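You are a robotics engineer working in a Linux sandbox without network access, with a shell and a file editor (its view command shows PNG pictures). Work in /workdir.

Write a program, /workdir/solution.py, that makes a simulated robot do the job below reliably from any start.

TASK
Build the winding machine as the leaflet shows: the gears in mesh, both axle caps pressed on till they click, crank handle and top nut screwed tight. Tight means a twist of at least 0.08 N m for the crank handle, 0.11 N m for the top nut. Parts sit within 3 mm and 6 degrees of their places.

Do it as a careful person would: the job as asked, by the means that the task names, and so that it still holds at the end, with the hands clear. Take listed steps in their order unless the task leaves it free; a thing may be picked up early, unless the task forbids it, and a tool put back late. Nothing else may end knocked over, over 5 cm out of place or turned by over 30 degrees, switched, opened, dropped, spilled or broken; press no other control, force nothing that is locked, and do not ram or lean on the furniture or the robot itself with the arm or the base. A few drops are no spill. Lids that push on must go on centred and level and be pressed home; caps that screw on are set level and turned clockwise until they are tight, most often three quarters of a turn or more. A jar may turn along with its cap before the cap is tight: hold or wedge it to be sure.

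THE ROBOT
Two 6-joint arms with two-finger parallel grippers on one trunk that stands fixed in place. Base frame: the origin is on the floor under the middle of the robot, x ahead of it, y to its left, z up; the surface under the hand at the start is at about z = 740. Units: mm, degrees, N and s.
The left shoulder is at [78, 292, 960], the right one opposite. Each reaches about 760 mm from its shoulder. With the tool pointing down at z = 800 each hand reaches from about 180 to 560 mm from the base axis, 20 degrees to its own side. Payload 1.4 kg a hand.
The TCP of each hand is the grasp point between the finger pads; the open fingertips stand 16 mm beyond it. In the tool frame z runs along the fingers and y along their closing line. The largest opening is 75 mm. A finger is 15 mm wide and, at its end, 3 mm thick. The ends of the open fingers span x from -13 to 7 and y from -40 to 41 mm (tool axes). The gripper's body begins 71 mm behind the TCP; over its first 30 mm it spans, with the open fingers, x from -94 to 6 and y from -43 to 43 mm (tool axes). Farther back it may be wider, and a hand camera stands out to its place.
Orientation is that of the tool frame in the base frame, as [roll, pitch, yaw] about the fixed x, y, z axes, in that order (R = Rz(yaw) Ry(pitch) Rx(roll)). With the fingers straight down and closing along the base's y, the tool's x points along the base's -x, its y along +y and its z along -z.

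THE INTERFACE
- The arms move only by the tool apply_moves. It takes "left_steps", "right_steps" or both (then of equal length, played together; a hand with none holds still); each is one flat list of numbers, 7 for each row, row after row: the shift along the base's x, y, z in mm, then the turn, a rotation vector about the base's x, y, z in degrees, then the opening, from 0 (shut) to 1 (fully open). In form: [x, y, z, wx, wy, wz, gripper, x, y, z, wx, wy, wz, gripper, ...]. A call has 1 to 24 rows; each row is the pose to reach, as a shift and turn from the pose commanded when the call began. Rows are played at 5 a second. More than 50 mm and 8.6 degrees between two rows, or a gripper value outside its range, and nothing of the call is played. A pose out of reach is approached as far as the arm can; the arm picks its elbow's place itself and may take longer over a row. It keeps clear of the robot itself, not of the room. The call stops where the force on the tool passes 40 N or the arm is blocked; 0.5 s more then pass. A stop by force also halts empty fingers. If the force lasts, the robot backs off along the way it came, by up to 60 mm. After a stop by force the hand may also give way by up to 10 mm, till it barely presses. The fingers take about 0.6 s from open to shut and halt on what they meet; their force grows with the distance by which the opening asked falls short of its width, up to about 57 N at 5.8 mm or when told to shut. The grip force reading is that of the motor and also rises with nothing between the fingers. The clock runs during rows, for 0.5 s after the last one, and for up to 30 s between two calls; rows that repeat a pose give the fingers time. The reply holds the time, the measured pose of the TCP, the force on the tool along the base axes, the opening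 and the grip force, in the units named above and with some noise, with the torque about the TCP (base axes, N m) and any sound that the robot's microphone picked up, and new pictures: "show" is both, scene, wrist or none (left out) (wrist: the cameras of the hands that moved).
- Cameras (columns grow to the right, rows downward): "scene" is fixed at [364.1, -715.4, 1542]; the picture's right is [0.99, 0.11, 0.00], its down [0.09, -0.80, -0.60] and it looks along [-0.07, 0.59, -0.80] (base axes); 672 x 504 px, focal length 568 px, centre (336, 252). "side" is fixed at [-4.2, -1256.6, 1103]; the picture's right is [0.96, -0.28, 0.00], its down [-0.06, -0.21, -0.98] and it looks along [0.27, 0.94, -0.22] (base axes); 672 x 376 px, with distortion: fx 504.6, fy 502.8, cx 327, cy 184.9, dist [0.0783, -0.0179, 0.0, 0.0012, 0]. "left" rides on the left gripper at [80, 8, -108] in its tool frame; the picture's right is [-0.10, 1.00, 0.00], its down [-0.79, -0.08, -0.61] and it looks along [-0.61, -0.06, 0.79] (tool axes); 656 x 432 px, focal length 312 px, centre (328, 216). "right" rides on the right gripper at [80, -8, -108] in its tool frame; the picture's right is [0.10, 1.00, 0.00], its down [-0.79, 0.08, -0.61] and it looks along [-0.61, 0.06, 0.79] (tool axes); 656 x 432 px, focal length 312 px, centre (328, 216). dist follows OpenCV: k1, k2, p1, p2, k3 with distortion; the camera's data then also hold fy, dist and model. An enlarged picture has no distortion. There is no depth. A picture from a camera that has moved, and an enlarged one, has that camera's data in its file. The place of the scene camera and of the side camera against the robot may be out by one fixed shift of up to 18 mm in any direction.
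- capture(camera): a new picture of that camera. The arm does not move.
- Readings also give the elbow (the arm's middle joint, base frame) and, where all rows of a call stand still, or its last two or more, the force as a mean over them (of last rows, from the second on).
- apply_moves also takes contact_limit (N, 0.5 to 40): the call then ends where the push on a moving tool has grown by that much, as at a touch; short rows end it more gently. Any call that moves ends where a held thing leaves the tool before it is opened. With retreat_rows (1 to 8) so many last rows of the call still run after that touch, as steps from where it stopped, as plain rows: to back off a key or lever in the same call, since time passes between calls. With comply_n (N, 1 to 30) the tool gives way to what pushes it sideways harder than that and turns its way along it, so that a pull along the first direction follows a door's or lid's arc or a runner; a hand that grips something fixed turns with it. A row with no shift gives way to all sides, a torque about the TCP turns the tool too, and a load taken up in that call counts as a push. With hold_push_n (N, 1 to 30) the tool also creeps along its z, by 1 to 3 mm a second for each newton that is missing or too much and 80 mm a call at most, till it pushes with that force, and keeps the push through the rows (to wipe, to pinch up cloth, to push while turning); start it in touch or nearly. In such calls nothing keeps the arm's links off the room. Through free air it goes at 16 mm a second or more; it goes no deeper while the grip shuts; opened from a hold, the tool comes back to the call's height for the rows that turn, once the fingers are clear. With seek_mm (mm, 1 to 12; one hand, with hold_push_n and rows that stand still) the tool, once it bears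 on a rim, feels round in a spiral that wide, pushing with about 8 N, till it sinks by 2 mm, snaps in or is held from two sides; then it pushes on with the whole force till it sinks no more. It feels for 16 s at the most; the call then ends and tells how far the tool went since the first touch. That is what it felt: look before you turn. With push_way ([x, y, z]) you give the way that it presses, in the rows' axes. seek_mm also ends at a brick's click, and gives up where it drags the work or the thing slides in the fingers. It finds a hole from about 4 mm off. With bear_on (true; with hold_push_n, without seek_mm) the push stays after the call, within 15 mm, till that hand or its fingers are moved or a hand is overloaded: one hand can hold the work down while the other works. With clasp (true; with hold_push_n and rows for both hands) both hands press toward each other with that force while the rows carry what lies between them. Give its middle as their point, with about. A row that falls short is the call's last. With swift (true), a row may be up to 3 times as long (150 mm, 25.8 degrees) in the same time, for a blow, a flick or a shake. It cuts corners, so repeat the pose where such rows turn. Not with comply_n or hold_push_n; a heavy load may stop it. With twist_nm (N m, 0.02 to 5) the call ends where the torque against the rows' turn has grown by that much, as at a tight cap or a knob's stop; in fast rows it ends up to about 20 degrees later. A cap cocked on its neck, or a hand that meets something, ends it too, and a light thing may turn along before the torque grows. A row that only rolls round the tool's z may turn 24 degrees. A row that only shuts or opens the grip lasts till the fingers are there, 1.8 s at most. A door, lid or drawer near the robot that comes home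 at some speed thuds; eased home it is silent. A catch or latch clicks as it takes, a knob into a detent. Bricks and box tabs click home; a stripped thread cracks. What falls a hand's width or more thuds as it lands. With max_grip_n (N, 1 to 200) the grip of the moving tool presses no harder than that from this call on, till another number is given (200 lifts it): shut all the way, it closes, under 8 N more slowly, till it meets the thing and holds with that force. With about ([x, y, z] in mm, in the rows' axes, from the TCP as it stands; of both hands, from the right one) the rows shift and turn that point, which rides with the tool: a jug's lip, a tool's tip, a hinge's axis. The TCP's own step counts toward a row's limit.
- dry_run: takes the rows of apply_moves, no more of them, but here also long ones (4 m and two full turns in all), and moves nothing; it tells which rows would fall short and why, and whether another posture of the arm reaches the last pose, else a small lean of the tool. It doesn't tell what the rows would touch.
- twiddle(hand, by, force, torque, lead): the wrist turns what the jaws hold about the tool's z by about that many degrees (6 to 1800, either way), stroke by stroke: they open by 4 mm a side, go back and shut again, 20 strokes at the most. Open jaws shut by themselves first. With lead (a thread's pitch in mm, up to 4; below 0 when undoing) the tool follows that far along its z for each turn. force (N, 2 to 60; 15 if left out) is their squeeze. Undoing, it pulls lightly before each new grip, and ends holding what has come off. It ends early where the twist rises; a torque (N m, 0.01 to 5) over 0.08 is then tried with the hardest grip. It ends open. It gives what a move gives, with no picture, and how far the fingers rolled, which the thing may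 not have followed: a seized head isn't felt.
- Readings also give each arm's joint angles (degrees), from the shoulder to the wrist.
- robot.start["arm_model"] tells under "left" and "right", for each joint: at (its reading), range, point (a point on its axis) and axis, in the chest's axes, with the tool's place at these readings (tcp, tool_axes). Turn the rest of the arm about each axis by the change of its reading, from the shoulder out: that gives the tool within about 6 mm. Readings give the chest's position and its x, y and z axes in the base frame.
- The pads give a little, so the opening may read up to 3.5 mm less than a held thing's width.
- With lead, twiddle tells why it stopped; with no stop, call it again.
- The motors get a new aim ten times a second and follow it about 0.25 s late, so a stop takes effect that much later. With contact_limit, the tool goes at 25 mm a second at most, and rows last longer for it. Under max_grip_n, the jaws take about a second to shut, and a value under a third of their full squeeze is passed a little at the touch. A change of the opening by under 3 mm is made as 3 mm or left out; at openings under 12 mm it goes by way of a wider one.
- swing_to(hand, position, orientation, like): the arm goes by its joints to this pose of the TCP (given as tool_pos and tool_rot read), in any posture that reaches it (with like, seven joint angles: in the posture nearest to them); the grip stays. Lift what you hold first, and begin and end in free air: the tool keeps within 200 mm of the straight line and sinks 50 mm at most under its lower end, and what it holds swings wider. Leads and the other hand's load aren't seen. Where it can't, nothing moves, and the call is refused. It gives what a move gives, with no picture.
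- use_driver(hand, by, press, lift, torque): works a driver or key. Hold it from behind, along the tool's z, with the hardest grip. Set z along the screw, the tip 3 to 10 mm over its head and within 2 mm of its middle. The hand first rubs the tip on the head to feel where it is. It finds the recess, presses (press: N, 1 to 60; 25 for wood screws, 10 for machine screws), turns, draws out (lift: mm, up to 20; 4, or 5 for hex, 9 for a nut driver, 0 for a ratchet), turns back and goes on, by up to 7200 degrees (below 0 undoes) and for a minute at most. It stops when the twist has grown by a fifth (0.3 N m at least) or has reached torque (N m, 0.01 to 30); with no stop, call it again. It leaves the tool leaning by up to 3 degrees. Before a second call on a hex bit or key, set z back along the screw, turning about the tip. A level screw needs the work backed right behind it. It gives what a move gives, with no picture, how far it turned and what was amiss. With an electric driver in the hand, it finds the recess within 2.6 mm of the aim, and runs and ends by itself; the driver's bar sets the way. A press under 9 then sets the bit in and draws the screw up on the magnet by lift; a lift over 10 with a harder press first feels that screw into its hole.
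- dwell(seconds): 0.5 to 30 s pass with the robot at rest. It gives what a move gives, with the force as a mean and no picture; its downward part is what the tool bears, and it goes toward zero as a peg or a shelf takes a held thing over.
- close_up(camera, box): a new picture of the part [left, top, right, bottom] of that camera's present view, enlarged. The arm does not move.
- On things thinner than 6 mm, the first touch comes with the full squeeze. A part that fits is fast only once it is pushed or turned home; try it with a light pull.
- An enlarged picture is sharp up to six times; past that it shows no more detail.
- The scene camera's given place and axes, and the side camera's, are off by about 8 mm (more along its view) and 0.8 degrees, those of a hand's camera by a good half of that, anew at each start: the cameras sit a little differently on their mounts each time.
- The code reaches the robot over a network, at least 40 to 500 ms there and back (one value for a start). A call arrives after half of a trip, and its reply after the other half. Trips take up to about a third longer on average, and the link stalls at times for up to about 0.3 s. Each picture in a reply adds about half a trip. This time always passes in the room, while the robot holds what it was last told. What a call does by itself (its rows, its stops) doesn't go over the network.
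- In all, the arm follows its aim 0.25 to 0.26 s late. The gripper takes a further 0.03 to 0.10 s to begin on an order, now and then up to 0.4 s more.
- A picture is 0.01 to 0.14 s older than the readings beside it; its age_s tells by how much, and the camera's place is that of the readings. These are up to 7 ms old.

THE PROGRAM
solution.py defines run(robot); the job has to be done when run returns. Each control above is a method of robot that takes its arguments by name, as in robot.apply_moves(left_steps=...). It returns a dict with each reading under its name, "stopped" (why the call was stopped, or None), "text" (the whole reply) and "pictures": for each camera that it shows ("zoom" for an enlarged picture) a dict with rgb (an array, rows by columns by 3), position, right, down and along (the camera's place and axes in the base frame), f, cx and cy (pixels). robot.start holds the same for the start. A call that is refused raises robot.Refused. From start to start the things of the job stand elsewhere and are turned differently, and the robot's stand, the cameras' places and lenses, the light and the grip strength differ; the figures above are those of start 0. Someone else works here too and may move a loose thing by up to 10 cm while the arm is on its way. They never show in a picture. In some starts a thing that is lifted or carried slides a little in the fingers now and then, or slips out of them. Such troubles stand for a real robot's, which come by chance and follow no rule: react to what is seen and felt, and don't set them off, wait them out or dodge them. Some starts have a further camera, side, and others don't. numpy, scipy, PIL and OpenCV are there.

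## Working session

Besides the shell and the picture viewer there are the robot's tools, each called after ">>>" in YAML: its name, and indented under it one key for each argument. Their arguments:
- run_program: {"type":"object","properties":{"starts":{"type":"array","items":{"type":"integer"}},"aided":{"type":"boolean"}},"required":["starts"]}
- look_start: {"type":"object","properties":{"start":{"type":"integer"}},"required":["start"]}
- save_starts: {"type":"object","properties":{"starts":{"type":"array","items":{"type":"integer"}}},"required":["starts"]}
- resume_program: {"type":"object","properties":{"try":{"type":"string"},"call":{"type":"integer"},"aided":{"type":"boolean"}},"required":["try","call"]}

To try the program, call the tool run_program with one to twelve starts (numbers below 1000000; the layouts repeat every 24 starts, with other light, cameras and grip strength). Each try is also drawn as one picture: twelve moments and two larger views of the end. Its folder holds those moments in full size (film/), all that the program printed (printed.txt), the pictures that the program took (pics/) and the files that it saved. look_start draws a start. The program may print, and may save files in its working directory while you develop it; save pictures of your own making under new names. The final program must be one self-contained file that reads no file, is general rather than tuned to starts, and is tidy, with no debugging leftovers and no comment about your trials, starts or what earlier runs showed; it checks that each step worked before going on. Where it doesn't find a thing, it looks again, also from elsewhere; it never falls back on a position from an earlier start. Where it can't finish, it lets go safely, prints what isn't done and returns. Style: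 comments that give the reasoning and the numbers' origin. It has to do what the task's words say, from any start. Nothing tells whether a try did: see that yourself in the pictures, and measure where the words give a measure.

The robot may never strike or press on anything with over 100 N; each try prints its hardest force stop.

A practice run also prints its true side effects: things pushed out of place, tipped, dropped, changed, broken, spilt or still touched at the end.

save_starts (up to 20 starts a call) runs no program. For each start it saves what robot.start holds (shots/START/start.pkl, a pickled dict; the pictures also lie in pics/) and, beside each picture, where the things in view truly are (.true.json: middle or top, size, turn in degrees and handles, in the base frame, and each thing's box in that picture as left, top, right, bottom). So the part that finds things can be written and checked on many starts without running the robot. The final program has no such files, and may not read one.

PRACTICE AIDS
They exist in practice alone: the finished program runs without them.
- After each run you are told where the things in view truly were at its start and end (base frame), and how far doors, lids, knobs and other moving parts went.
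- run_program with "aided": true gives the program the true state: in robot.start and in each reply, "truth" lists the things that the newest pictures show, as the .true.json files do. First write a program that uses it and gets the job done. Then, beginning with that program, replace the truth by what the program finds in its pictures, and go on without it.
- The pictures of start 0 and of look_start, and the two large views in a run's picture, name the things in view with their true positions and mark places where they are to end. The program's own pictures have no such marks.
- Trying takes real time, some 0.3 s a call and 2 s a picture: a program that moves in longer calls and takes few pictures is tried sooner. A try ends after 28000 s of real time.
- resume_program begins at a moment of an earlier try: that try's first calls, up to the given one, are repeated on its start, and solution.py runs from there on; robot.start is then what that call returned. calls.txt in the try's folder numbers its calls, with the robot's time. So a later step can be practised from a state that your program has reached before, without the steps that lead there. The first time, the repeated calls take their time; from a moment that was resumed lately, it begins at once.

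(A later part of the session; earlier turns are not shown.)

```bash
cd /workdir && cat src/d_arm.py src/e_parts.py
```

```text
from c_world import *

# ---------------------------------------------------------------- moving one arm

# A joint trails its command by [1, load, direction, direction * |load|] . weights (degrees; load in N m).
# These are the weights that friction usually gives, and how far each move's end may teach them to differ.
LAG = np.c_[np.zeros((6, 2)), [0.58, 0.42, 0.67, 1.0, 0.98, 1.0], [0, 0.14, 0.1, 0, 0, 0]]
LAG_RANGE = np.array([0.4, 0.25, 0.45, 0.15])
# Behind its motor a joint bends (degrees per N m) and has play (degrees to each side).
BENDING = np.array([0, 0.09, 0.16, 0.7, 0.8, 0])
PLAY = np.array([0.16, 0.08, 0.08, 0.08, 0.08, 0.08])
WANDER = np.array([0.06, 0.07, 0.07, 0.09, 0.09, 0.09])  # what this model leaves unexplained, degrees
STIFFNESS = np.radians([80, 80, 80, 10, 10, 10])  # N m per degree between command and joint
PAD = np.array([0, 0, 9.0])  # the point between the pads that takes a part, 6.5 mm from the fingertips


class Stopped(Trouble):
    """The robot ended a move by itself."""


def gravity_torques(hand, q):
    """N m on each joint from upper arm, forearm, wrist and hand, taken as 0.5, 0.7, 0.35 and 0.9 kg."""
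    T, points, axes = links(hand, q)
    centres = np.array([(points[1] + points[2]) / 2, (points[2] + points[3]) / 2, points[4], apply(T, [-44, 0, -105])])
    kg = np.array([0.5, 0.7, 0.35, 0.9])
    return np.array([-0.00981 * kg[n:] @ np.cross(centres[n:] - p, UP) @ a
                     for n, p, a in zip((0, 0, 1, 2, 3, 3), points, axes)])


def camera_pose(data):
    u, _, v = np.linalg.svd(np.array([data["right"], data["down"], data["along"]]).T)
    return pose(data["position"], u @ v)


class Arm:
    def __init__(self, robot, hand, belief):
        self.robot, self.hand, self.belief = robot, hand, belief
        # Errors: six joint offsets, bendings, plays and wanders, and the shoulder's place.
        self.errors = np.r_[np.zeros(6), BENDING, PLAY, np.zeros(9)]
        self.at = belief.enrol(self, np.r_[0.7, 1.2, 1.2, 2.5, 2, 2, 0.4 * BENDING, 0.4 * PLAY, WANDER, 0, 0, 0])
        self.way, self.q, self.clicked, self.pushing, self.watching = np.zeros(6), None, False, 0.0, None
        # Over the table the TCP is read right to some millimetres, which ties the shoulder to the joints' errors.
        usual = tool([380, 250 * SIDE[hand], 850])
        undo = -jacobian(hand, ik(hand, usual), usual[:3, 3])[:3] @ self.error_terms(ik(hand, usual))
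        self.errors[24:] = undo @ self.errors[:24]
        belief.transform(slice(self.at.stop - 3, self.at.stop), undo @ np.eye(len(belief.P))[self.at][:24],
                         np.eye(3) * 5 ** 2)
        self.fingers = Thing(belief, "fingers", Fingers())
        self.fingers.put(pose(), spread(0, 0), self)
        self.note(robot.start)
        self.aim, self.opening, self.synced, self.held = fk(hand, self.q), 1.0, False, None
        self.mount = inv(self.reading(robot.start)) @ camera_pose(robot.start["pictures"][hand])
        self.camera = Thing(belief, "camera", Fingers())
        self.camera.put(self.mount, spread(4, 0.5), self)
        self.lag = LAG.copy()
        self.lag_cov = np.tile(np.diag([0.1, 0.05, 0.15, 0.04]) ** 2, (6, 1, 1))
        self.kick = np.full((6, 2), 1.5)

    # -- where it is

    def reading(self, reply):
        R = Rotation.from_euler("xyz", reply[self.hand + "_tool_rot"], degrees=True).as_matrix()
        return pose(reply[self.hand + "_tool_pos"], R)

    def note(self, reply):
        """Takes the joint angles from a reply, sharpened by the tool's position, which has finer digits."""
        q, T = np.delete(reply[self.hand + "_joint angles"], 2), self.reading(reply)
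        J = jacobian(self.hand, q, T[:3, 3]) / np.array([0.1] * 3 + [0.05] * 3)[:, None]
        miss = gap6(T, fk(self.hand, q)) / np.array([0.1] * 3 + [0.05] * 3)
        self.arrive(q + np.linalg.solve(J.T @ J + np.eye(6) / 0.05 ** 2, J.T @ miss))
        self.fingers.shape.gap = self.gap = reply[self.hand + "_finger_gap"]
        self.clicked |= any("heard" in line and ("snap" in line or "click" in line) for line in reply["text"].splitlines())
        self.reply = reply

    def arrive(self, q):
        """The wander of the joints is forgotten over some 25 degrees of travel."""
        moved = np.zeros(6) if self.q is None else q - self.q
        self.q, self.way = q, np.clip(self.way + moved / PLAY * (np.abs(moved) > 0.05), -1, 1)
        keep = np.exp(-np.linalg.norm(moved) / 25)
        at = slice(self.at.start + 18, self.at.start + 24)
        self.errors[18:24] *= keep
        self.belief.transform(at, keep * np.eye(len(self.belief.P))[at], np.diag((1 - keep ** 2) * WANDER ** 2))
        self.correct(0)

    def error_terms(self, q):
        return np.hstack([np.eye(6), np.diag(gravity_torques(self.hand, q)), np.diag(-self.way), np.eye(6)])

    def true_pose(self, q):
        return pose(self.errors[24:]) @ fk(self.hand, q + self.error_terms(q) @ self.errors[:24])

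    def joints_for(self, T):
        q = true = ik(self.hand, pose(-self.errors[24:]) @ T)
        for _ in range(2):
            q = true - self.error_terms(q) @ self.errors[:24]
        return q

    def solve(self, Ts):
        """The same for a stack of poses, with the arm taken to sag as it does now."""
        return ik(self.hand, pose(-self.errors[24:]) @ Ts) - self.error_terms(self.q) @ self.errors[:24]

    def correct(self, step):
        self.errors = self.errors + step
        self.pose = self.true_pose(self.q)

    def slopes(self, point):
        J, terms = np.zeros((6, len(self.belief.P))), self.error_terms(self.q)
        J[:, self.at] = np.c_[jacobian(self.hand, self.q + terms @ self.errors[:24], point) @ terms, np.eye(6, 3)]
        return J

    # -- commands

    def send(self, commands, opening=None, **options):
        """Plays joint commands, a row each; steps too long for a row are split."""
        self.opening = self.opening if opening is None else float(np.clip(opening, 0, 1))
        poses = [self.aim]
        for q in commands:
            T, last = fk(self.hand, np.clip(q, LOW - [0, 0, 5, 0, 0, 0], HIGH)), poses[-1]
            step = gap6(T, last)
            n = int(max(np.linalg.norm(step[:3]) / 48, np.linalg.norm(step[3:]) / 8.3)) + 1
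            poses += [between(last, T, (i + 1) / n) for i in range(n)]
        for i in range(1, len(poses), 24):
            rows = [float(x) for T in poses[i:i + 24] for x in (*gap6(T, self.aim), self.opening)]
            reply = self.robot.apply_moves(**{self.hand + "_steps": rows}, **options)
            self.aim = poses[i:i + 24][-1]
            self.heed(reply)

    def heed(self, reply):
        self.note(reply)
        if reply["stopped"]:
            self.sync()
            raise Stopped(f"the {self.hand} arm was {reply['stopped'].split(';')[0]}")

    def sync(self, q=None):
        """Rows count from the commanded pose, which a stop or the robot's own pressing leaves some 15 mm in
        doubt. Only swing_to sets it outright; a swing to where the arm is doesn't move it."""
        self.aim = fk(self.hand, self.command(np.clip(self.q if q is None else q, LOW + 2, HIGH - 2)))
        self.synced, self.pushing = False, 0.0
        with contextlib.suppress(self.robot.Refused):
            self.note(self.robot.swing_to(
                hand=self.hand, position=self.aim[:3, 3].tolist(),
                orientation=Rotation.from_matrix(self.aim[:3, :3]).as_euler("xyz", degrees=True).tolist()))
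            self.synced = True

    def lag_terms(self, q, direction):
        load = gravity_torques(self.hand, q)
        return np.c_[np.ones(6), load, direction + 0 * load, direction * np.abs(load)]

    def command(self, q, direction=0.0):
        """The command that holds the joints at q: mid-way in their friction, or just pulling them along."""
        return q + (self.lag_terms(q, direction) * self.lag).sum(1)

    def follow(self, path, free=True, extra=0.0, relax=True, **options):
        """Takes the joints along the path, a row for each point, leading each by its friction."""
        direction, run, commands, last = np.zeros(6), np.zeros(6), [], self.q
        for q in path:
            direction = np.clip(direction + (q - last) / 0.15, -1, 1)
            run = np.where(run * (q - last) < 0, 0, run) + q - last
            commands.append(self.command(q, direction) + extra)
            last = q
        self.send(commands + commands[-1:] + [self.command(last) + extra] * relax, **options)
        short = np.linalg.norm(gap6(fk(self.hand, last), fk(self.hand, self.q)) * [1, 1, 1, 3, 3, 3])
        if short > 25:
            self.sync()
            raise Stopped(f"the {self.hand} arm fell {short:.0f} mm short")
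        if free and self.synced:
            for j, terms in enumerate(self.lag_terms(last, direction)):
                if abs(run[j]) > 0.8:
                    C = self.lag_cov[j] + np.diag([0.02, 0.003, 0.02, 0.003]) ** 2
                    gain = C @ terms / (terms @ C @ terms + 0.16 ** 2)
                    # An unnoticed touch must not pass for friction, hence the limits.
                    miss = np.clip(last[j] - self.q[j], -0.6, 0.6)
                    self.lag[j] = np.clip(self.lag[j] + gain * miss, LAG[j] - LAG_RANGE, LAG[j] + LAG_RANGE)
                    self.lag_cov[j] = C - np.outer(gain, terms @ C)

    @staticmethod
    def eased(steps):
        """Shares of a way for about this many full steps, with a slow start and a slower end."""
        n = int(np.ceil(1.4 * steps)) + 2
        return np.sin(np.pi / 2 * np.arange(1, n + 1) / n) ** 2

    def travel(self, q, pace=45.0):
        """Straight in joint space; pace is in mm a row."""
        step = gap6(fk(self.hand, q), fk(self.hand, self.q))
        steps = max(np.linalg.norm(step[:3]), 5.5 * np.linalg.norm(step[3:])) / pace
        self.follow([self.q + t * (q - self.q) for t in self.eased(steps)])

    def line(self, T, pace=12.0, about=(0, 0, 0), **how):
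        """Takes a point of the tool frame along a straight line."""
        A, B = self.pose @ pose(about), T @ pose(about)
        step = gap6(B, A)
        steps = max(np.linalg.norm(step[:3]), 3 * np.linalg.norm(step[3:])) / pace
        poses = [between(A, B, t) @ inv(pose(about)) for t in self.eased(steps)]
        self.follow([self.joints_for(P) for P in poses], **how)

    def rise(self, mm, pace=8.0):
        """Straight up, or as far as the arm reaches."""
        heights = np.linspace(0, mm, int(mm / 5) + 2)
        reached = np.cumprod(leeway(self.solve(np.array([raised(self.pose, z) for z in heights[1:]]))) > -3)
        self.line(raised(self.pose, heights[reached.sum()]), pace, PAD, free=False)

    def dipped(self, T, mm, point=(0, 0, 0)):
        """T after the shoulder alone has lowered this point of the tool by mm."""
        q = self.joints_for(T)
        q[1] -= mm / jacobian(self.hand, q, apply(T, point))[2, 1]
        return self.true_pose(q)

    def dip(self, mm, point=(0, 0, 0), tolerance=1.0):
        """Lowers by the shoulder alone. The other joints stay stuck in their friction, so the aim holds."""
        shoulder, lever = np.eye(6)[1], jacobian(self.hand, self.q, apply(self.pose, point))[2, 1]
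        goal, lead = self.q[1] - mm / lever, 0.0
        for _ in range(3):
            step = goal - self.q[1]
            if step * np.sign(mm) * -lever < tolerance:
                break
            self.follow([self.q + t * step * shoulder for t in self.eased(abs(step * lever) / 2.5)], False, lead * shoulder)
            lead += 0.6 * (goal - self.q[1])

    def trim(self, T, point=(0, 0, 0), tolerance=0.3, rolling=False):
        """Brings a point of the tool onto the arc along which the shoulder will take it to its place in T.
        A stuck joint jumps 0.4 degrees once it breaks loose, so the light wrist joints are given kicks of
        one row instead: beyond about 1.5 times their friction they move 0.45 degrees per degree more."""
        joints = [3, 4, 5] if rolling else [3, 4]
        for _ in range(6):
            miss, J = gap6(T, self.pose, point), jacobian(self.hand, self.q, apply(self.pose, point))
            rows = [0, 1, 2, 5] if rolling else [0, 1, 2]
            A = J[np.ix_(rows, joints + [1])]
            want = np.linalg.solve(A.T @ A + 0.02 * np.eye(len(rows)), A.T @ miss[rows])[:-1]
            off = np.abs(want) * np.maximum(np.linalg.norm(J[:3, joints], axis=0), 0.7)
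            if np.linalg.norm(off) < tolerance:
                break
            if np.abs(want).max() > 4:
                raise Trouble(f"the {self.hand} arm is far off its aim")
            if np.abs(want).max() > 0.8:
                self.follow([self.q + np.eye(6)[joints].T @ want * t for t in (0.5, 0.8, 1)])
                continue
            active = [(j, w) for j, w, o in zip(joints, want, off) if o > 0.55 * tolerance]
            before, rest = self.q, self.command(self.q)
            friction, kick = self.command(self.q, 1.0) - rest, np.zeros(6)
            for j, w in active:
                kick[j] = np.sign(w) * (self.kick[j, int(w > 0)] * friction[j] + 0.85 * abs(w) / 0.45)
            self.send([rest, rest + kick, rest])
            for j, w in active:
                short = 0.85 * abs(w) - np.sign(w) * (self.q[j] - before[j])
                side = j, int(w > 0)
                self.kick[side] = np.clip(self.kick[side] + np.clip(0.6 * short / friction[j], -0.15, 0.15), 1.2, 1.8)

    def grip(self, gap, newtons=200.0):
        """A row that does nothing else lasts until the fingers have arrived."""
        self.opening = float(np.clip(gap / 75, 0, 1))
        self.heed(self.robot.apply_moves(**{self.hand + "_steps": [0.0] * 6 + [self.opening]}, max_grip_n=newtons))

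    def loosen(self, square_degrees):
        """Contact bends the arm behind its motors by an amount that no reading shows."""
        at = slice(self.at.start + 18, self.at.start + 24)
        self.belief.P[at, at] += square_degrees * np.diag([0.5, 0.5, 0.7, 1, 1, 1]) ** 2

    def pull(self, T, point):
        """The level force at a point of the tool that has bent the two soft wrist joints away from the pose T.
        Their friction, worth up to 2 N, comes on top of it."""
        levers = np.degrees(jacobian(self.hand, self.q, apply(self.pose, point))[:2, 3:5]) / 1000
        return np.r_[np.linalg.lstsq(levers.T, (STIFFNESS * (self.q - self.joints_for(T)))[3:5], rcond=0.2)[0], 0]

    def push(self, q, point, newtons):
        """Presses down at a point of the tool, which at the joint angles q just bears on the work. Each joint
        is led by what that force would bend it, so that the point neither slides nor tips. Beyond 11 degrees
        of lead the robot takes the arm for blocked, so its own pressing has to add the rest."""
        torque = -np.degrees(jacobian(self.hand, q, apply(fk(self.hand, q), point))[2]) / 1000
        lead = torque * (1 / STIFFNESS + BENDING)
        hold, led = self.command(q, np.clip(torque / 0.05, -1, 1)), min(newtons, 8.8 / np.abs(lead).max())
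        if led > self.pushing:
            self.send([hold + lead * n for n in np.r_[np.linspace(self.pushing, led, 5)[1:], led]])
            self.pushing = led
        if newtons > led + 2:
            self.press(min(newtons + 4, 30))

    def rub(self, point, rolling=False):
        """Bears with 2 N on a point of the tool while the wrist wipes it to and fro in all directions with
        1.5 N, too little to shift the base. A part that an axle keeps near its opening slips in."""
        q, t = self.q, np.arange(46)
        levers = np.degrees(jacobian(self.hand, q, apply(self.pose, point))[:3]) / 1000
        waves = np.sin(2 * np.pi * t[:, None] / [7, 9.7, 15])
        wipes = np.c_[np.zeros((len(t), 3)), 1.5 * waves[:, :2] @ levers[:2, 3:5], 0.25 * rolling * waves[:, 2]]
        bearing = -2.0 * levers[2]
        self.send([self.command(q, np.clip(np.r_[bearing[:3], wipe[3:]] / 0.05, -1, 1))
                   + (bearing + wipe) * (1 / STIFFNESS + BENDING) for wipe in wipes])
        self.send([self.command(self.q)])

    def press(self, newtons, **seek):
        """Has the robot's own control press straight down; sync has to follow."""
        rows = ([0.0] * 6 + [self.opening]) * (4 if seek else 10)
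        self.note(self.robot.apply_moves(**{self.hand + "_steps": rows}, hold_push_n=newtons, push_way=[0, 0, -1], **seek))

    def turn(self, axis, G, start, end, **how):
        """Takes the grasp G round the z axis of a pose, some 8 degrees a row, with a soft start and end."""
        shares = np.cumsum([0.4] + [1] * int(abs(end - start) / 8) + [0.4])
        self.follow([self.joints_for(axis @ spin(start + (end - start) * s / shares[-1]) @ G) for s in shares], **how)

    def picture(self, box=(0, 0, 656, 432)):
        data = self.robot.close_up(camera=self.hand, box=[float(x) for x in box])["pictures"]["zoom"]
        self.arrive((self.q + ik(self.hand, camera_pose(data) @ inv(self.mount))) / 2)
        return Picture(data)
from d_arm import *

# ---------------------------------------------------------------- the kit, measured in enlarged pictures


def teeth(count, root, pitch):
    """A module 3 gear's outline, a tooth on its x axis; root and pitch are half a tooth's width there."""
    r = 1.5 * count
    flank = [(np.sqrt((r - 3.75) ** 2 - root ** 2), root), (r - 1, pitch), (r + 1.2, 1.75), (r + 3, 0.75)]
    tooth = np.array([(x, -y) for x, y in flank] + flank[::-1])
    return np.vstack([tooth @ rot([0, 0, 360 * i / count])[:2, :2].T for i in range(count)])


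def hub(radius, foot, top):
    return Lathe([(radius, foot), (radius, top - 1), (radius - 1, top)])


def bore(top):
    return Lathe([(4.2, 0), (4.2, top)], hole=True, smooth=[0])


DECK = 21.0
TALL_X, IDLER_X, LARGE_X, SOCKET_X = -46.0, -3.5, 75.0, -120.0
CRANK = 38.0  # from the large gear's axis to its brass insert


def axle(x, shoulder, top):
    return Lathe(np.array([(11, 0), (11, 2), (4, 2), (4, shoulder), (3, shoulder), (3, top - 0.8), (2.2, top)])
                 + [0, DECK], at=(x, 0))


BASE = Shape(Prism(rect(290, 130), 0.8, DECK), Prism(rect(8.6, 14.6), 0, DECK, (SOCKET_X, 0), True, [1], False),
             axle(TALL_X, 120, 129.5), axle(IDLER_X, 24, 33.5), axle(LARGE_X, 24, 33.5), period=360)
RIGHT_BOARD = Shape(Prism(rect(220, 280), 0, 6, posts=False), Prism(rect(27, 27), 6, 18, (80, -30), rims=[1]), period=360)
LEFT_BOARD = Shape(Prism(rect(220, 280), 0, 6, posts=False), Prism(rect(30, 30), 6, 21, (-60, 60), rims=[1]), period=360)
HOLDER = pose([-60, 60, 7]) @ spin(90)  # where the yarn guide stands on the left board
SLABS = {BASE: DECK, RIGHT_BOARD: 6.0, LEFT_BOARD: 6.0}  # what parts may rest on, and how thick it is
LARGE = Shape(Prism(teeth(36, 2.8, 2.36), 0, 10, posts=False), hub(14, 10, 22), bore(22),
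              Lathe([(5.5, 9), (5.5, 10.1)], at=(CRANK, 0), smooth=[0]), period=10)
IDLER = Shape(Prism(teeth(16, 2.14, 2.35), 0, 10, posts=False), hub(12, 10, 22), bore(22), period=22.5)
SPINDLE = Shape(Prism(teeth(12, 1.93, 2.32), 0, 10, posts=False), hub(13.5, 10, 40.3), Prism(rect(17.7, 17.7), 40.3, 67.7), bore(68), period=90)
PLATE = Shape(Lathe([(45, 0.6), (45, 5.5), (19.35, 5.8), (19.35, 15.5)]),
              Prism(rect(18.7, 18.7), 0.6, 15.5, hole=True, posts=False), period=90)
CORE = Shape(Lathe([(18.4, 0.3), (19.7, 1.2), (15.45, 57.9), (13.85, 59.7)], smooth=[0]),
             Lathe([(4.95, 50), (4.95, 59.7)], hole=True, smooth=[0]), Prism(rect(20.5, 20.5), 0.3, 1.5, hole=True, rims=[], posts=False),
             Prism(rect(18.35, 18.35), 1.5, 14, hole=True, rims=[0], posts=False))
CAP = Shape(Lathe([(9, 1), (9, 11.5), (7.56, 13.6)], smooth=[1]), Lathe([(3.2, 1), (3.2, 9)], hole=True, smooth=[1]))
NUT = Shape(Lathe([(11, 0.2), (12.75, 2), (12.75, 13.5), (11.7, 16.3)], smooth=[2]), Lathe([(3.1, 0.2), (3.1, 12)], hole=True, smooth=[1]))
HANDLE = Shape(Lathe([(1.9, 0), (2.4, 0.6), (2.4, 8), (8.3, 8), (8.4, 14), (10.45, 30), (10.45, 51.2), (8, 57), (0.3, 60)],
                     smooth=[1, 4, 5, 6, 8]))
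GUIDE = Shape(Bar(8, 14, 0, 17, 0.5), Bar(14, 17.9, 15, 89, 2), Eyelet(98.2, 8.75, 1.5), period=180)

KIT = {"base": BASE, "right board": RIGHT_BOARD, "left board": LEFT_BOARD, "spindle gear": SPINDLE, "idler gear": IDLER,
       "large gear": LARGE, "first cap": CAP, "second cap": CAP, "yarn plate": PLATE, "winding core": CORE,
       "top nut": NUT, "crank handle": HANDLE, "yarn guide": GUIDE}

# Where the fingers may take a part: how low on its axis their tips go, its width there, and the tool's
# yaws that meet flats (none for a round place).
GRIPS = {LARGE: [(12.3, 28, ())], IDLER: [(12.3, 24, ())], SPINDLE: [(55, 17.7, (0, 90, 180, 270)), (18, 27, ())],
         PLATE: [(7.9, 38.7, ())], CORE: [(40, 33, ()), (24, 35, ())], CAP: [(2.6, 18, ())],
         NUT: [(3, 25.5, ())], HANDLE: [(36, 20.6, ()), (28, 20.6, ())],
         GUIDE: [(70, 14, (90, 270)), (74, 20.5, (0, 180))]}
# The same for a hand that passes a part on and has to leave its top free, with the height of the pads.
HOLDS = {IDLER: [(2, 53, ())], SPINDLE: [(24, 27, ())], CORE: [(14, 37.5, ())], CAP: [(3.5, 18, ())],
         NUT: [(4, 25.5, ())], HANDLE: [(20, 17.8, ())], GUIDE: [(32, 18, (0, 180)), (32, 14, (90, 270))]}
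```

```bash
cd /workdir && cat src/f_plan.py src/g_sight.py
```

```text
from e_parts import *

# ---------------------------------------------------------------- room for the hand, grasps and ways

YAWS = np.arange(0, 360, 10)
OPEN = 14.0  # the fingers open this much wider than the part
# What dry_run refuses: a box round the robot's platform (middle, half sizes), and a radius round shoulders and mast.
PLATFORM, POST = np.array([[0, 0, 820], [182, 458, 38]]), 80.0


def hand_corners(gap):
    y = gap / 2
    P = [(6, y, 15.5), (-5, y, 15.5), (6, y + 3, 15.5), (-5, y + 3, 15.5), (-16, y + 4, 1.6), (-42, y + 9, -21),
         (-68, y + 17, -39), (7, y + 9, -21), (-95, y + 22, -50), (7, y + 22, -50), (-95, 50, -85), (7, 50, -85),
         (-75, 30, -200), (-15, 30, -200), (45, 12, -113), (87, 16, -100), (104, 16, -117), (99, 16, -105), (87, 16, -134)]
    return np.vstack([P, np.array(P) * [1, -1, 1]])


class Scene:
    """What the hand and its load have to keep clear of, as far as it is known now."""

    def __init__(self, things, leaflet, skip=()):
        things = [t for t in things if t.known and t not in skip and not isinstance(t.parent, Arm)]
        self.slabs = [(inv(t.pose), t.shape.hi[:2] + 2, SLABS[t.shape]) for t in things if t.shape in SLABS]
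        skins = [(t, t.shape.skin()) for t in things]
        self.points = np.vstack([apply(t.pose, P[P[:, 2] > SLABS.get(t.shape, -2) + 1]) for t, P in skins]
                                + [np.zeros((1, 3))])
        self.leaflet = leaflet

    def ground(self, P):
        z = np.full(P.shape[:-1], TABLE)
        for back, half, height in self.slabs:
            z[np.all(np.abs(apply(back, P)[..., :2]) < half, -1)] = TABLE + height
        return z

    def headroom(self, Ts, gap):
        """How far each pose keeps the hand over table, boards and base, and off the leaflet and the robot."""
        P = np.einsum("nij,kj->nki", Ts[:, :3, :3], hand_corners(gap)) + Ts[:, None, :3, 3]
        x, y, z = P[..., 0], P[..., 1], P[..., 2]
        robot = np.minimum((np.abs(P - PLATFORM[0]) - PLATFORM[1]).max(-1), np.hypot(x - 60, np.abs(y) - 300) - POST)
        robot = np.minimum(robot, np.hypot(x, y) - POST)
        free = np.minimum(z - self.ground(P), robot)
        if self.leaflet is not None:
            P = apply(inv(self.leaflet), P)
            free = np.minimum(free, np.clip(np.abs(P[..., 1]) - 230, 0, 80) - P[..., 0] - 8)
        return free.min(1)

    def lifted(self, Ts, gap):
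        """The poses raised by up to 3.5 mm where the fingertips would come too near the table."""
        Ts = Ts.copy()
        Ts[:, 2, 3] += np.clip(2.5 - self.headroom(Ts, gap), 0, 3.5)
        return Ts

    def distance(self, T, gap, load=None):
        """From the nearest thing; load is (shape, pose in the hand) and counts as its enclosing cylinder."""
        P = self.points
        P = P[(np.abs(P[:, :2] - T[:2, 3]).max(1) < 190) & (P[:, 2] > T[2, 3] - (60 if load is None else 130))]
        P = apply(inv(T), P)
        free = hand_distance(P, gap).min(initial=40.0)
        if load is not None:
            shape, local = load
            P, low = apply(inv(local), P), apply(T @ local, shape.corners[::5])
            out = np.c_[np.hypot(P[:, 0], P[:, 1]) - shape.hi[:2].max(), np.abs(P[:, 2] - shape.mid[2]) - shape.mid[2]]
            free = min(free, out.max(1).min(initial=40.0), (low[:, 2] - self.ground(low)).min())
        return free


def grasp(floor, yaw, lean):
    """The tool's pose in a part's frame, with the fingertips' lowest corner at this height."""
    slant = np.radians(min(abs(lean), 45))
    return tool([0, 0, floor + 6.5 * np.cos(slant) + 6 * np.sin(slant)], yaw, lean) @ pose(
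        -PAD - UP * 2 * (abs(lean) > 40))


class Options:
    """Tool poses to choose from, each of which has to be in reach and clear at every one of the rises (mm
    straight up). Costs count 'a little worse': tight room, joints near their ends, a twisted wrist."""

    def __init__(self, scene, arm, Ts, gap, rises=(0,), extra=0.0):
        self.scene, self.Ts, self.gap, self.rises, self.costs = scene, Ts, gap, rises, {}
        room = scene.headroom(raised(Ts, min(rises)), gap)
        low, high = arm.solve(raised(Ts, min(rises))), arm.solve(raised(Ts, max(rises)))
        joints = np.minimum(leeway(low), leeway(high))
        self.rough = (extra + (np.maximum(25 - joints, 0) / 10) ** 2 + (low[:, 5] / 90) ** 2
                      + np.maximum(3 - room, 0) + np.where((joints < 5) | (room < 1.5), np.inf, 0))

    def cost(self, i):
        """Adds what takes long to reckon: the nearness of other things."""
        if i not in self.costs:
            free = 40.0 if np.isfinite(self.rough[i]) else 0.0
            for mm in self.rises:
                if free > 1.5:
                    free = min(free, self.scene.distance(raised(self.Ts[i], mm), self.gap))
            self.costs[i] = self.rough[i] + (max(10 - free, 0) / 4) ** 2 if free > 1.5 else np.inf
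        return self.costs[i]

    def worst(self, i, window):
        """Where the poses go round an axis in the steps of YAWS: the worst within these steps of the i-th."""
        return max(self.cost((i + k) % len(self.Ts)) for k in window)

    def bound(self, window):
        return np.max([np.roll(self.rough, -k) for k in window], 0)

    def best(self, window=(0,), extra=0.0):
        """The least cost and its pose, or None."""
        extra = np.broadcast_to(extra, len(self.Ts))
        cost, i = cheapest(self.bound(window) + extra, lambda i: self.worst(i, window) + extra[i])
        return cost, None if i is None else self.Ts[i]


def cheapest(rough, cost, limit=np.inf):
    """The least cost under the limit and its index (or None), given a lower bound for each."""
    best = None
    for i in np.argsort(rough, axis=None):
        if rough.flat[i] >= limit:
            break
        if cost(i) < limit:
            limit, best = cost(i), i
    return limit, best


def skeleton(hand, q):
    """Points along the middle of the forearm, wrist and hand."""
    T, points, _ = links(hand, q)
    return np.vstack([np.linspace(points[2], points[3], 6), points[4],
                      apply(T, [(-44, 0, -135), (-70, 0, -70), (-15, 0, -70), (0, 0, 0), (80, 0, -115)])])


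def apart(arm, q, other, q_other):
    """How far the arms keep from each other at these joint angles, taking each to be 100 mm thick."""
    return np.linalg.norm(skeleton(arm.hand, q)[:, None] - skeleton(other.hand, q_other), axis=2).min() - 100


def find_way(scene, arm, other, goal, gap, load=None):
    """Joint angles to pass through on the way to goal: straight if that is clear, else over a higher pose."""

    def room(q):
        T = arm.true_pose(q) if q is arm.q or q is goal else shift @ fk(arm.hand, q + bend)
        return min(scene.distance(T, gap, load), scene.headroom(T[None], gap)[0], apart(arm, q, other, other.q))

    def clear(a, b):
        n = int(np.linalg.norm((b - a) * [9, 8, 6, 4, 3, 2]) / 12) + 2
        for t in sorted(np.linspace(0, 1, n)[1:-1], key=lambda t: abs(t - 0.5)):
            q = a + t * (b - a)
            # Near its ends the way may be as tight as they are; elsewhere fast moves stray by up to 15 mm.
            want = min([22.0] + [r - 3 + 0.25 * np.linalg.norm((q - end) * [9, 8, 6, 4, 3, 2]) for end, r in ends])
            if room(q) < want:
                return False
        return True

    shift, bend = pose(arm.errors[24:]), arm.error_terms(goal) @ arm.errors[:24]
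    ends = [(q, room(q)) for q in (arm.q, goal)]
    if clear(arm.q, goal):
        return [goal]
    random = np.random.default_rng(0)

    def higher(q, mm):
        up = ik(arm.hand, raised(fk(arm.hand, q), mm))
        return up if leeway(up) > 3 else q - [0, mm / 8, 0, 0, 0, 0]

    ways = [[higher((arm.q + goal) / 2, mm)] for mm in (40, 80, 130)]
    ways += [[higher(arm.q, mm), higher(goal, mm)] for mm in (30, 60, 100, 150, 200)]
    ways += [[higher(q, random.uniform(20, 200)) + random.normal(0, 8, 6) for q in (arm.q, goal)] for _ in range(60)]
    for way in ways:
        stops = [arm.q, *way, goal]
        if leeway(np.array(way)).min() > 3 and all(map(clear, stops, stops[1:])):
            return stops[1:]
    raise Trouble(f"there is no clear way for the {arm.hand} arm")


def pinches(shape, G, width):
    """Whether this grasp meets the part with the pads alone, which give by about 1.5 mm each."""
    skin = apply(inv(G), shape.skin())
    return hand_distance(skin, width + OPEN).min() > 1.2 and hand_distance(skin, width).min() > -1.5


@functools.cache
def grasps(shape, grip, lean):
    """The grasps (in the part's frame) at this lean from its axis, one for each of YAWS, and which of them fit."""
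    floor, width, flats = grip
    G = np.array([grasp(floor, yaw, lean) for yaw in YAWS])
    return G, pinches(shape, G[flats[0] // 10 if flats else 0], width) & np.isin(YAWS, flats or YAWS)


@functools.cache
def side_grips(shape):
    """For each of the part's HOLDS, the grasps from all sides and from below that fit, and the width."""
    grips = []
    for height, width, flats in HOLDS.get(shape, ()):
        G = np.array([[tool([0, 0, height], yaw, lean) @ pose(-PAD) for yaw in flats or YAWS]
                      for lean in range(30, 331, 10)])
        grips.append((np.vstack([row for row in G if pinches(shape, row[0], width)]), width))
    return grips


def lengthwise(shape):
    """Grasps of a round part by its two ends, and its length."""
    foot, top = shape.solids[0].z[[0, -1]]
    return np.array([spin(yaw) @ pose(UP * (foot + top) / 2, rot([side, 0, 0])) @ pose(-PAD)
                     for yaw in YAWS for side in (90, -90)]), top - foot


def opening(G, width):
    """How wide the fingers open for a grasp; more where they meet the part's axis at a slant."""
    return min(width + OPEN + 30 * abs(G[2, 1]), 75)


def askew(Ts):
    """Fingers that close along a slope reach the part one before the other, and one of them is low."""
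    return (Ts[:, 2, 1] / 0.26) ** 2


def grasp_options(scene, arm, shape, T, grip, lean, rises):
    G, fits = grasps(shape, grip, lean)
    return Options(scene, arm, T @ G, grip[1] + OPEN, rises, np.where(fits, askew(T @ G), np.inf))
from f_plan import *

# ---------------------------------------------------------------- following known things with the hands' cameras

FOUND = 0.42  # share of a shape's edges that a picture must show; fits in a wrong place stay near 0.25
Match = collections.namedtuple("Match", "score edges pose lesson")  # the pose is in the camera's frame


class Sight:
    def __init__(self, robot):
        self.robot, self.belief = robot, Belief()
        self.arms = {hand: Arm(robot, hand, self.belief) for hand in SIDE}
        self.things = {name: Thing(self.belief, name, shape) for name, shape in KIT.items()}
        self.base, self.leaflet, self.random = self.things["base"], None, np.random.default_rng(0)
        lens = robot.start["pictures"]["left"]
        self.focal, self.frame = lens["f"], np.array(lens["rgb"].shape[1::-1], float)

    def scene(self, *skip):
        return Scene(self.things.values(), self.leaflet, skip)

    def zoom(self, arm, points, margin=6.0):
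        """A picture enlarged as far as it still shows these points with a margin in mm."""
        P = apply(inv(arm.camera.pose), points)
        P[:, 2] = np.maximum(P[:, 2], 30)
        u, border = self.frame / 2 + self.focal * P[:, :2] / P[:, 2:], margin * self.focal / P[:, 2].mean()
        lo, hi = np.clip(u.min(0) - border, 0, self.frame), np.clip(u.max(0) + border, 0, self.frame)
        half = np.clip(((hi - lo) / self.frame).max(), 1 / 6, 1) * self.frame / 2
        mid = np.clip((lo + hi) / 2, half, self.frame - half)
        return arm.picture(np.clip(np.r_[mid - half, mid + half], 0, np.tile(self.frame, 2)))

    def hiders(self, arm, thing):
        """What may stand between this arm's camera and the thing, with poses in the camera's frame."""
        if thing is arm.fingers:
            return []
        back = inv(arm.camera.pose)
        others = [a.fingers for a in self.arms.values()] + list(self.things.values())
        # Only the yarn guide stands in something; else a board that is known a little too high would hide edges.
        others = [o for o in others if SLABS.get(o.shape) != 6 or thing.shape is GUIDE]
        return [(o.shape, back @ o.pose) for o in others if o.known and o is not thing]

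    def match(self, arm, pic, thing):
        """Fits the thing from where it is expected and, the more it is in doubt, from more places around."""
        T0, J, S = thing.seen_from(arm.camera)
        shape, others = thing.shape, self.hiders(arm, thing)
        mid, axis = apply(T0, shape.mid), T0[:3, 2]
        level = np.eye(3) - np.outer(axis, axis) * (shape.period == 0)
        doubt = (np.sqrt(np.linalg.eigvalsh(S[:3, :3])[-1])
                 + np.radians(np.sqrt(np.linalg.eigvalsh(level @ S[3:, 3:] @ level)[-1])) * shape.radius * 0.6)
        random, root = np.random.default_rng(0), np.linalg.cholesky(S)
        starts = [T0] + [nudge(T0, root @ random.normal(size=6), mid) for _ in range(int(min(doubt / 1.2, 14)))]
        if shape.period and axis @ S[3:, 3:] @ axis > (shape.period / 5) ** 2:
            starts += [T0 @ spin(shape.period * share) for share in np.arange(-2, 4) / 6 if share]
        coarse = [mm for mm in (12, 7, 4, 2.5) if mm < max(2.6, 3.5 * doubt)]
        fits = sorted((fit(shape, T, pic, T0, S, others, coarse) for T in starts), key=lambda f: -f[1] * min(f[3], 40))
        T, score, C, count = max((fit(shape, f[0], pic, T0, S, others, (1.5, 0.8, 0.5)) for f in fits[:2]),
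                                 key=lambda f: f[1] * min(f[3], 40))
        if thing is self.base:
            # Its long sides fit as well a little farther along; what stands on it does not.
            score = min(score, 2 * self.fittings(arm, pic, thing, T) - 0.5)
        return Match(score * min(count / 40, 1), count, T, (J, S, gap6(T, T0, shape.mid), C))

    def fittings(self, arm, pic, slab, T):
        """The share that shows of the edges of what stands on a slab, at this pose in the camera's frame:
        about 0.75 if the pose is right and 0.3 if not. Gear teeth are left out, since they may have turned."""
        parts = [(t.shape, T @ t.local) for t in self.things.values() if t.parent is slab]
        hands = [(t.shape, inv(arm.camera.pose) @ t.pose) for a in self.arms.values() for t in (a.fingers, a.held) if t]
        fits = [fit(shape, P, pic, P, spread(0.7, 0.2), [(slab.shape, T)] + hands + [p for p in parts if p[1] is not P], (1.5, 0.8))
                for shape, P in [(Shape(*slab.shape.solids[1:]), T)] + parts if shape not in (LARGE, IDLER)]
        return np.average([f[1] for f in fits] + [0.5], weights=[min(f[3], 60) * f[1] for f in fits] + [5])

    def measure(self, arm, pic, thing, moved=None):
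        """Learns from the picture where the thing is, and tells whether it was there. With moved (a
        covariance) it also tries whether the thing has shifted by about that much since it was last seen."""
        def retry(loose, doubt):
            loose.loosen(doubt)
            again = self.match(arm, pic, thing)
            if again.score > max(found.score + 0.05 * (1 + (thing is self.base)), FOUND):
                return again
            loose.loosen(-doubt)
            return found

        found = self.match(arm, pic, thing)
        if moved is not None and not (thing is self.base and found.score > 0.75):
            found = retry(thing, moved)
        # Now and then an arm is some millimetres farther off than the filter thinks.
        if thing is self.base and found.score < 0.6:
            found = retry(arm, 0.6 ** 2)
        # A held part is sought only where it should be; seen edge-on, it shows few of its edges.
        seen = found.score > (0.33 if thing is arm.held else FOUND)
        if seen:
            self.belief.learn(*found.lesson)
            if thing.parent is None and thing.shape not in SLABS:
                self.settle(thing)
        return seen

    def settle(self, part):
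        """A loose part touches what it rests on, which tells its height better than its size in a picture."""
        P = apply(part.pose, np.vstack([part.shape.corners, [0, 0, 0]]))
        ground = self.scene(part).ground(P + 0.3 * (P - part.mid))
        low = P[P[:, 2].argmin()]
        if np.ptp(ground) == 0 and abs(ground[0] - low[2]) < 8:
            J = part.slopes(low)[2:3]
            prior = J @ self.belief.P @ J.T
            share = prior[0] / (prior[0] + 1.0 ** 2)
            self.belief.learn(J, prior, share * (ground[0] - low[2]), prior * (1 - share))

    def look(self, arm, thing, moved=None, points=None):
        margin = 6 + 2 * np.sqrt(thing.seen_from(arm.camera)[2][:2, :2].trace())
        pic = self.zoom(arm, apply(thing.pose, thing.shape.corners) if points is None else points, margin)
        return self.measure(arm, pic, thing, moved)
```

```bash
cd /workdir && cat src/h_hands.py
```

```text
from g_sight import *

# ---------------------------------------------------------------- going, taking, fitting and letting go

SLID = spread((2.5, 1, 2.5), (3, 7, 4))  # how far a part may have slid in the fingers, in the tool's axes
SHOVED = spread((6, 6, 0.01), (0.01, 0.01, 3))  # how far the base may have been shifted unnoticed
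NUDGED = spread((6, 6, 2), (5, 5, 10))  # the same for a loose part
OVER_FINGERS = np.array([0, -0.28, 0.96])  # a camera's line of sight that passes well over the fingertips


class Lost(Trouble):
    """A thing is not where it was last seen."""

    def __init__(self, thing):
        super().__init__(f"the {thing.name} is not where it was")
        self.thing = thing


class Hands(Sight):
    def other(self, arm):
        return self.arms["left" if arm.hand == "right" else "right"]

    def go(self, arm, T):
        if not arm.synced:
            arm.sync()
        arm.watching = None
        goal, load = arm.joints_for(T), arm.held and (arm.held.shape, arm.held.local)
        for q in find_way(self.scene(), arm, self.other(arm), goal, arm.gap, load):
            arm.travel(q)

    def park(self, arm):
        rest = tool([270, 400 * SIDE[arm.hand], 970])
        if np.linalg.norm(arm.pose[:3, 3] - rest[:3, 3]) > 40:
            self.go(arm, rest)

    def view(self, arm, point, distance, yaw=None, lean=10, past=(), across=None, coming=()):
        """Goes where the camera has the point well over the fingertips, near this yaw and lean if it can.
        It looks past these things and across this direction, and keeps off the other arm's coming poses."""
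        yaws, leans = (a.ravel() for a in np.meshgrid(YAWS[::2], np.arange(-10, 81, 15)))
        Ts = np.array([tool([0, 0, 0], *angles) for angles in zip(yaws, leans)])
        C = Ts @ arm.mount
        rays = C[:, :3, :3] @ OVER_FINGERS
        Ts[:, :3, 3] = point - C[:, :3, 3] - rays * distance
        yaw = heading(arm.pose[:3, 1]) - 90 if yaw is None else yaw
        scene = self.scene()
        extra = (wrap(yaws - yaw) / 25) ** 2 + ((leans - lean) / 12) ** 2 + np.maximum(40 - scene.headroom(Ts, 75), 0)
        other = self.other(arm)
        for busy in [other.q] + [other.solve(T) for T in coming]:
            extra += [0 if apart(arm, q, other, busy) > 35 else np.inf for q in arm.solve(Ts)]
        for thing in past:
            back = inv(thing.pose)
            extra += 30 * thing.shape.hides(apply(back, point - rays * distance), apply(back, point))
        if across is not None:
            extra += 30 * (rays @ unit(across)) ** 4
        best = Options(scene, arm, Ts, 75, (-15, 10), extra).best()[1]
        try:
            if best is not None:
                self.go(arm, best)
        except Trouble:
            return False
        return best is not None

    def watch(self, arm, point, target):
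        """Has the other hand's camera join in each check, from another side: one camera tells depth poorly."""
        other = self.other(arm)
        past = [t for t in self.things.values() if t.known and t not in (arm.held, target, self.base)]
        hand = Thing(None, "hand", Fingers())
        hand.local, hand.shape.gap = pose(point + 20 * UP - arm.held.pose[:3, 3]) @ arm.pose, arm.gap
        across, coming = point - arm.camera.pose[:3, 3], [hand.local, raised(hand.local, -35)]
        if self.view(other, point, 300, -70 * SIDE[other.hand], 25, past + [hand], across, coming):
            other.watching = target

    def see(self, arm, thing, moved, points=None):
        if not self.look(arm, thing, moved, points):
            raise Lost(thing)

    def base_around(self, near):
        """The base's axles and the edges around this point of it."""
        corners = apply(self.base.pose, BASE.corners)
        close = (np.linalg.norm((corners - near)[:, :2], axis=1) < 80) & (corners[:, 2] < near[2] + 30)
        return corners[close & (corners[:, 2] > TABLE + 10)]

    def see_base(self, arm, near):
        if not self.look(arm, self.base, SHOVED, self.base_around(near)):
            self.see(arm, self.base, SHOVED)

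    # -- taking and letting go

    def take(self, arm, part, G, width):
        """Takes the part with this grasp, looking at it anew on the way down."""
        planned = part.pose @ G
        self.park(self.other(arm))
        arm.grip(opening(G, width) + 12)
        self.go(arm, raised(planned, 35))
        self.see(arm, part, NUDGED)
        if not part.shape.period:
            G = spin(twist(inv(part.pose) @ planned @ inv(G))) @ G
        if np.abs(gap6(part.pose @ G, planned, PAD) * [1, 1, 1, 1, 1, 0.4]).max() > 6:
            return False
        arm.line(raised(part.pose @ G, 18), about=PAD)
        arm.grip(opening(G, width))
        self.see(arm, part, NUDGED)
        arm.line(arm.dipped(part.pose @ G, -3, PAD), pace=7, about=PAD)
        self.see(arm, part, NUDGED)
        arm.trim(part.pose @ G, PAD, 0.7)
        arm.dip(gap6(arm.pose, part.pose @ G, PAD)[2], PAD)
        self.clasp(arm, part, width)
        arm.rise(self.engaged(part) + 8, 5)
        arm.rise(25, 12)
        self.see(arm, part, SLID)
        return True

    def engaged(self, part):
        """How deep the part's foot is on an axle or in a socket."""
        P, foot = self.scene(part).points, part.pose[:3, 3]
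        near = np.linalg.norm((P - foot)[:, :2], axis=1) < (20 if part.shape is GUIDE else 4.5)
        return P[near, 2].max(initial=foot[2]) - foot[2]

    def clasp(self, arm, part, width, newtons=45.0):
        before = arm.gap
        arm.grip(0, newtons)
        # The pads give by up to 3.5 mm.
        gap = arm.gap
        if not -4.5 < gap - width < 3:
            arm.grip(before)
            raise Trouble(f"the fingers closed to {gap:.0f} mm on the {part.name}")
        # Closing pads bring a part to their middle and lay its axis flat between them.
        local = inv(arm.pose) @ part.pose
        part.hand_to(arm, spread((0.7, 0.5, 0.6), (1.5, 2, 1.5)))
        pinch, flat = apply(local, part.shape.mid), np.zeros(3)
        if abs(local[1, 2]) < 0.8:
            pinch = pinch + local[:3, 2] * ((PAD - pinch) @ local[:3, 2])
            flat = rvec(tip_onto(local[:3, 2], local[:3, 2] * [1, 0, 1]))
        part.local, arm.held = nudge(local, np.r_[0, -pinch[1], 0, flat], pinch), part

    def let_go(self, arm, parent):
        part = arm.held
        arm.grip(arm.gap + OPEN + 2)
        part.hand_to(parent, spread(0.6, 1.5))
        arm.held = None
        arm.loosen(0.25 ** 2)

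    # -- fitting

    def fitted(self, arm, seat, period=0, near=None, guided=False):
        """The tool's pose that has the held part on the seat, turned as little as its fit allows. A part
        pivots easily between the pads, so once an axle guides it the hand need not lean after it."""
        local, now = arm.held.local, inv(seat) @ (arm.pose if near is None else near)
        if guided:
            upright = tip_onto(local[:3, 2] * [1, 0, 1], now[2, :3] * [1, 0, 1])
            local = nudge(local, np.r_[0, 0, 0, rvec(upright)], PAD)
        yaw = twist(now @ local)
        return seat @ spin(period * round(yaw / period) if period else yaw) @ inv(local)

    def offset(self, part, seat):
        """The part's foot in the seat's frame."""
        return (inv(seat) @ part.pose)[:3, 3]

    def check(self, arm, seat, touched=True):
        """Looks at the held part and at the base; contact may have bent the arm and rocked the base."""
        if touched:
            arm.loosen(0.2 ** 2)
            arm.held.loosen(spread(0.2, (0.5, 1.5, 0.7)))
            self.base.loosen(spread((0.25, 0.25, 0.01), (0.01, 0.01, 0.15)))
        part, other, seen = arm.held, self.other(arm), False
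        shown = self.look(arm, part, SLID)
        around = self.base_around(apply(seat, [0, 0, self.offset(part, seat)[2]]))
        if other.watching:
            # That camera has not moved, so its pictures hold the base still and show what the work does.
            pic = self.zoom(other, np.vstack([apply(part.pose, part.shape.corners), around]))
            seen = self.measure(other, pic, self.base) or self.look(other, self.base, SHOVED)
            if other.watching is not self.base:
                other.watching.loosen(spread(0.05, (0.2, 0.2, 0.3 + 1.5 * touched)))
                self.measure(other, pic, other.watching)
            shown |= self.measure(other, pic, part, None if shown else SLID)
        if not shown:
            raise Lost(part)
        pic = self.zoom(arm, around, 8)
        if not (self.measure(arm, pic, self.base, None if seen else SHOVED) or seen):
            self.see(arm, self.base, SHOVED)
        if other.watching not in (None, self.base):
            self.measure(arm, pic, other.watching)

    def sunk(self, part, seat, height):
        """Whether the part's foot has gone into the opening at this height over the seat."""
        x, y, z = self.offset(part, seat())
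        if z < height - 1.6 and np.hypot(x, y) > 4:
            raise Trouble(f"the {part.name} has gone down beside its place")
        return z < height - 1.6

    def enter(self, arm, seat, height, depth, period=0, near=None, guided=False):
        """Takes the held part's foot straight down through a roomy opening at this height over the seat.
        seat is a function, since each picture betters what is known of it."""
        part = arm.held
        for rise in (12, 4):
            arm.line(raised(self.fitted(arm, seat(), period, near), height + rise), rise, part.local[:3, 3])
            self.check(arm, seat(), False)
        level = raised(self.fitted(arm, seat(), period, near), self.offset(part, seat())[2])
        arm.trim(level, part.local[:3, 3], 0.4, rolling=period > 0)
        self.lower(arm, seat, height - depth, period, 2.5, False)
        if not self.sunk(part, seat, height):
            self.ease(arm, seat, height, period, guided)
            self.lower(arm, seat, min(height - depth, self.offset(part, seat())[2]), period, 2.5, False)

    def ease(self, arm, seat, height, period=0, guided=False, seek=False):
        """The same for a tight opening, from 2.5 mm over it: aims with the wrist and dips by the shoulder.
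        A guided part that stays on the rim is rubbed in. With seek, the robot's own control feels for the
        opening after every second miss; it presses too hard for a long part or a work that can turn."""
        part = arm.held

        def over():
            return self.offset(part, seat())[2] - height

        def goal():
            return raised(self.fitted(arm, seat(), period, guided=guided), height)

        for attempt in range(4):
            if self.sunk(part, seat, height):
                return
            if attempt or not 0.7 < over() < 4.5:
                touched = guided or over() < 1
                arm.line(arm.dipped(goal(), -2.5, part.local[:3, 3]), 2.5, part.local[:3, 3], free=not touched)
                self.check(arm, seat(), touched)
            arm.trim(goal(), part.local[:3, 3], 0.22, rolling=period > 0)
            arm.dip(over() + 3.5, part.local[:3, 3])
            self.check(arm, seat())
            if guided and not self.sunk(part, seat, height):
                arm.rub(part.local[:3, 3], period > 0)
                self.check(arm, seat())
            elif seek and attempt % 2 and not self.sunk(part, seat, height):
                arm.press(8, seek_mm=3)
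                arm.sync()
                self.check(arm, seat())
        if not self.sunk(part, seat, height):
            raise Trouble(f"the {part.name} does not go on")

    def lower(self, arm, seat, height, period=0, pace=6.0, guided=True):
        """Slides the held part down and tells how high over the seat it then is."""
        arm.line(raised(self.fitted(arm, seat(), period, guided=guided), height), pace, PAD, free=False)
        self.check(arm, seat())
        return self.offset(arm.held, seat())[2]

    def leave(self, arm, seat, rise):
        """Lets the part slide the rest of its way, and tells how high over its seat it stays."""
        part, other = arm.held, self.other(arm)
        where = inv(seat()) @ part.pose
        self.let_go(arm, self.base)
        arm.rise(rise)
        height = self.height(other if other.watching else arm, part, seat, heading(where[:3, 0]), where[2, 3])
        self.park(other)
        return height

    def pick(self, arm, part, places, cov):
        """Puts the part at the one of these places on the base where it shows best; gives that picture and score."""
        pic = self.zoom(arm, np.vstack([apply(T, part.shape.corners[::3]) for T in places]))
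        tries = []
        for T in places:
            part.put(inv(self.base.pose) @ T, cov, self.base)
            tries.append((self.match(arm, pic, part).score, part.local))
        score, part.local = max(tries, key=lambda t: t[0])
        return pic, score

    def height(self, arm, part, seat, yaw, up_to):
        """Finds a part that rests on its axle somewhere between its seat and this height."""
        self.see_base(arm, seat()[:3, 3])
        places = [raised(seat(), z) @ spin(yaw) for z in np.arange(0, max(up_to, 0) + 3, 4)]
        # The handle's seat gives way, since the gear turns.
        side = 2.5 if part.shape is HANDLE else 0.3
        if not self.measure(arm, self.pick(arm, part, places, spread((side, side, 1.5), (1, 1, 4)))[0], part):
            raise Lost(part)
        return self.offset(part, seat())[2]
```

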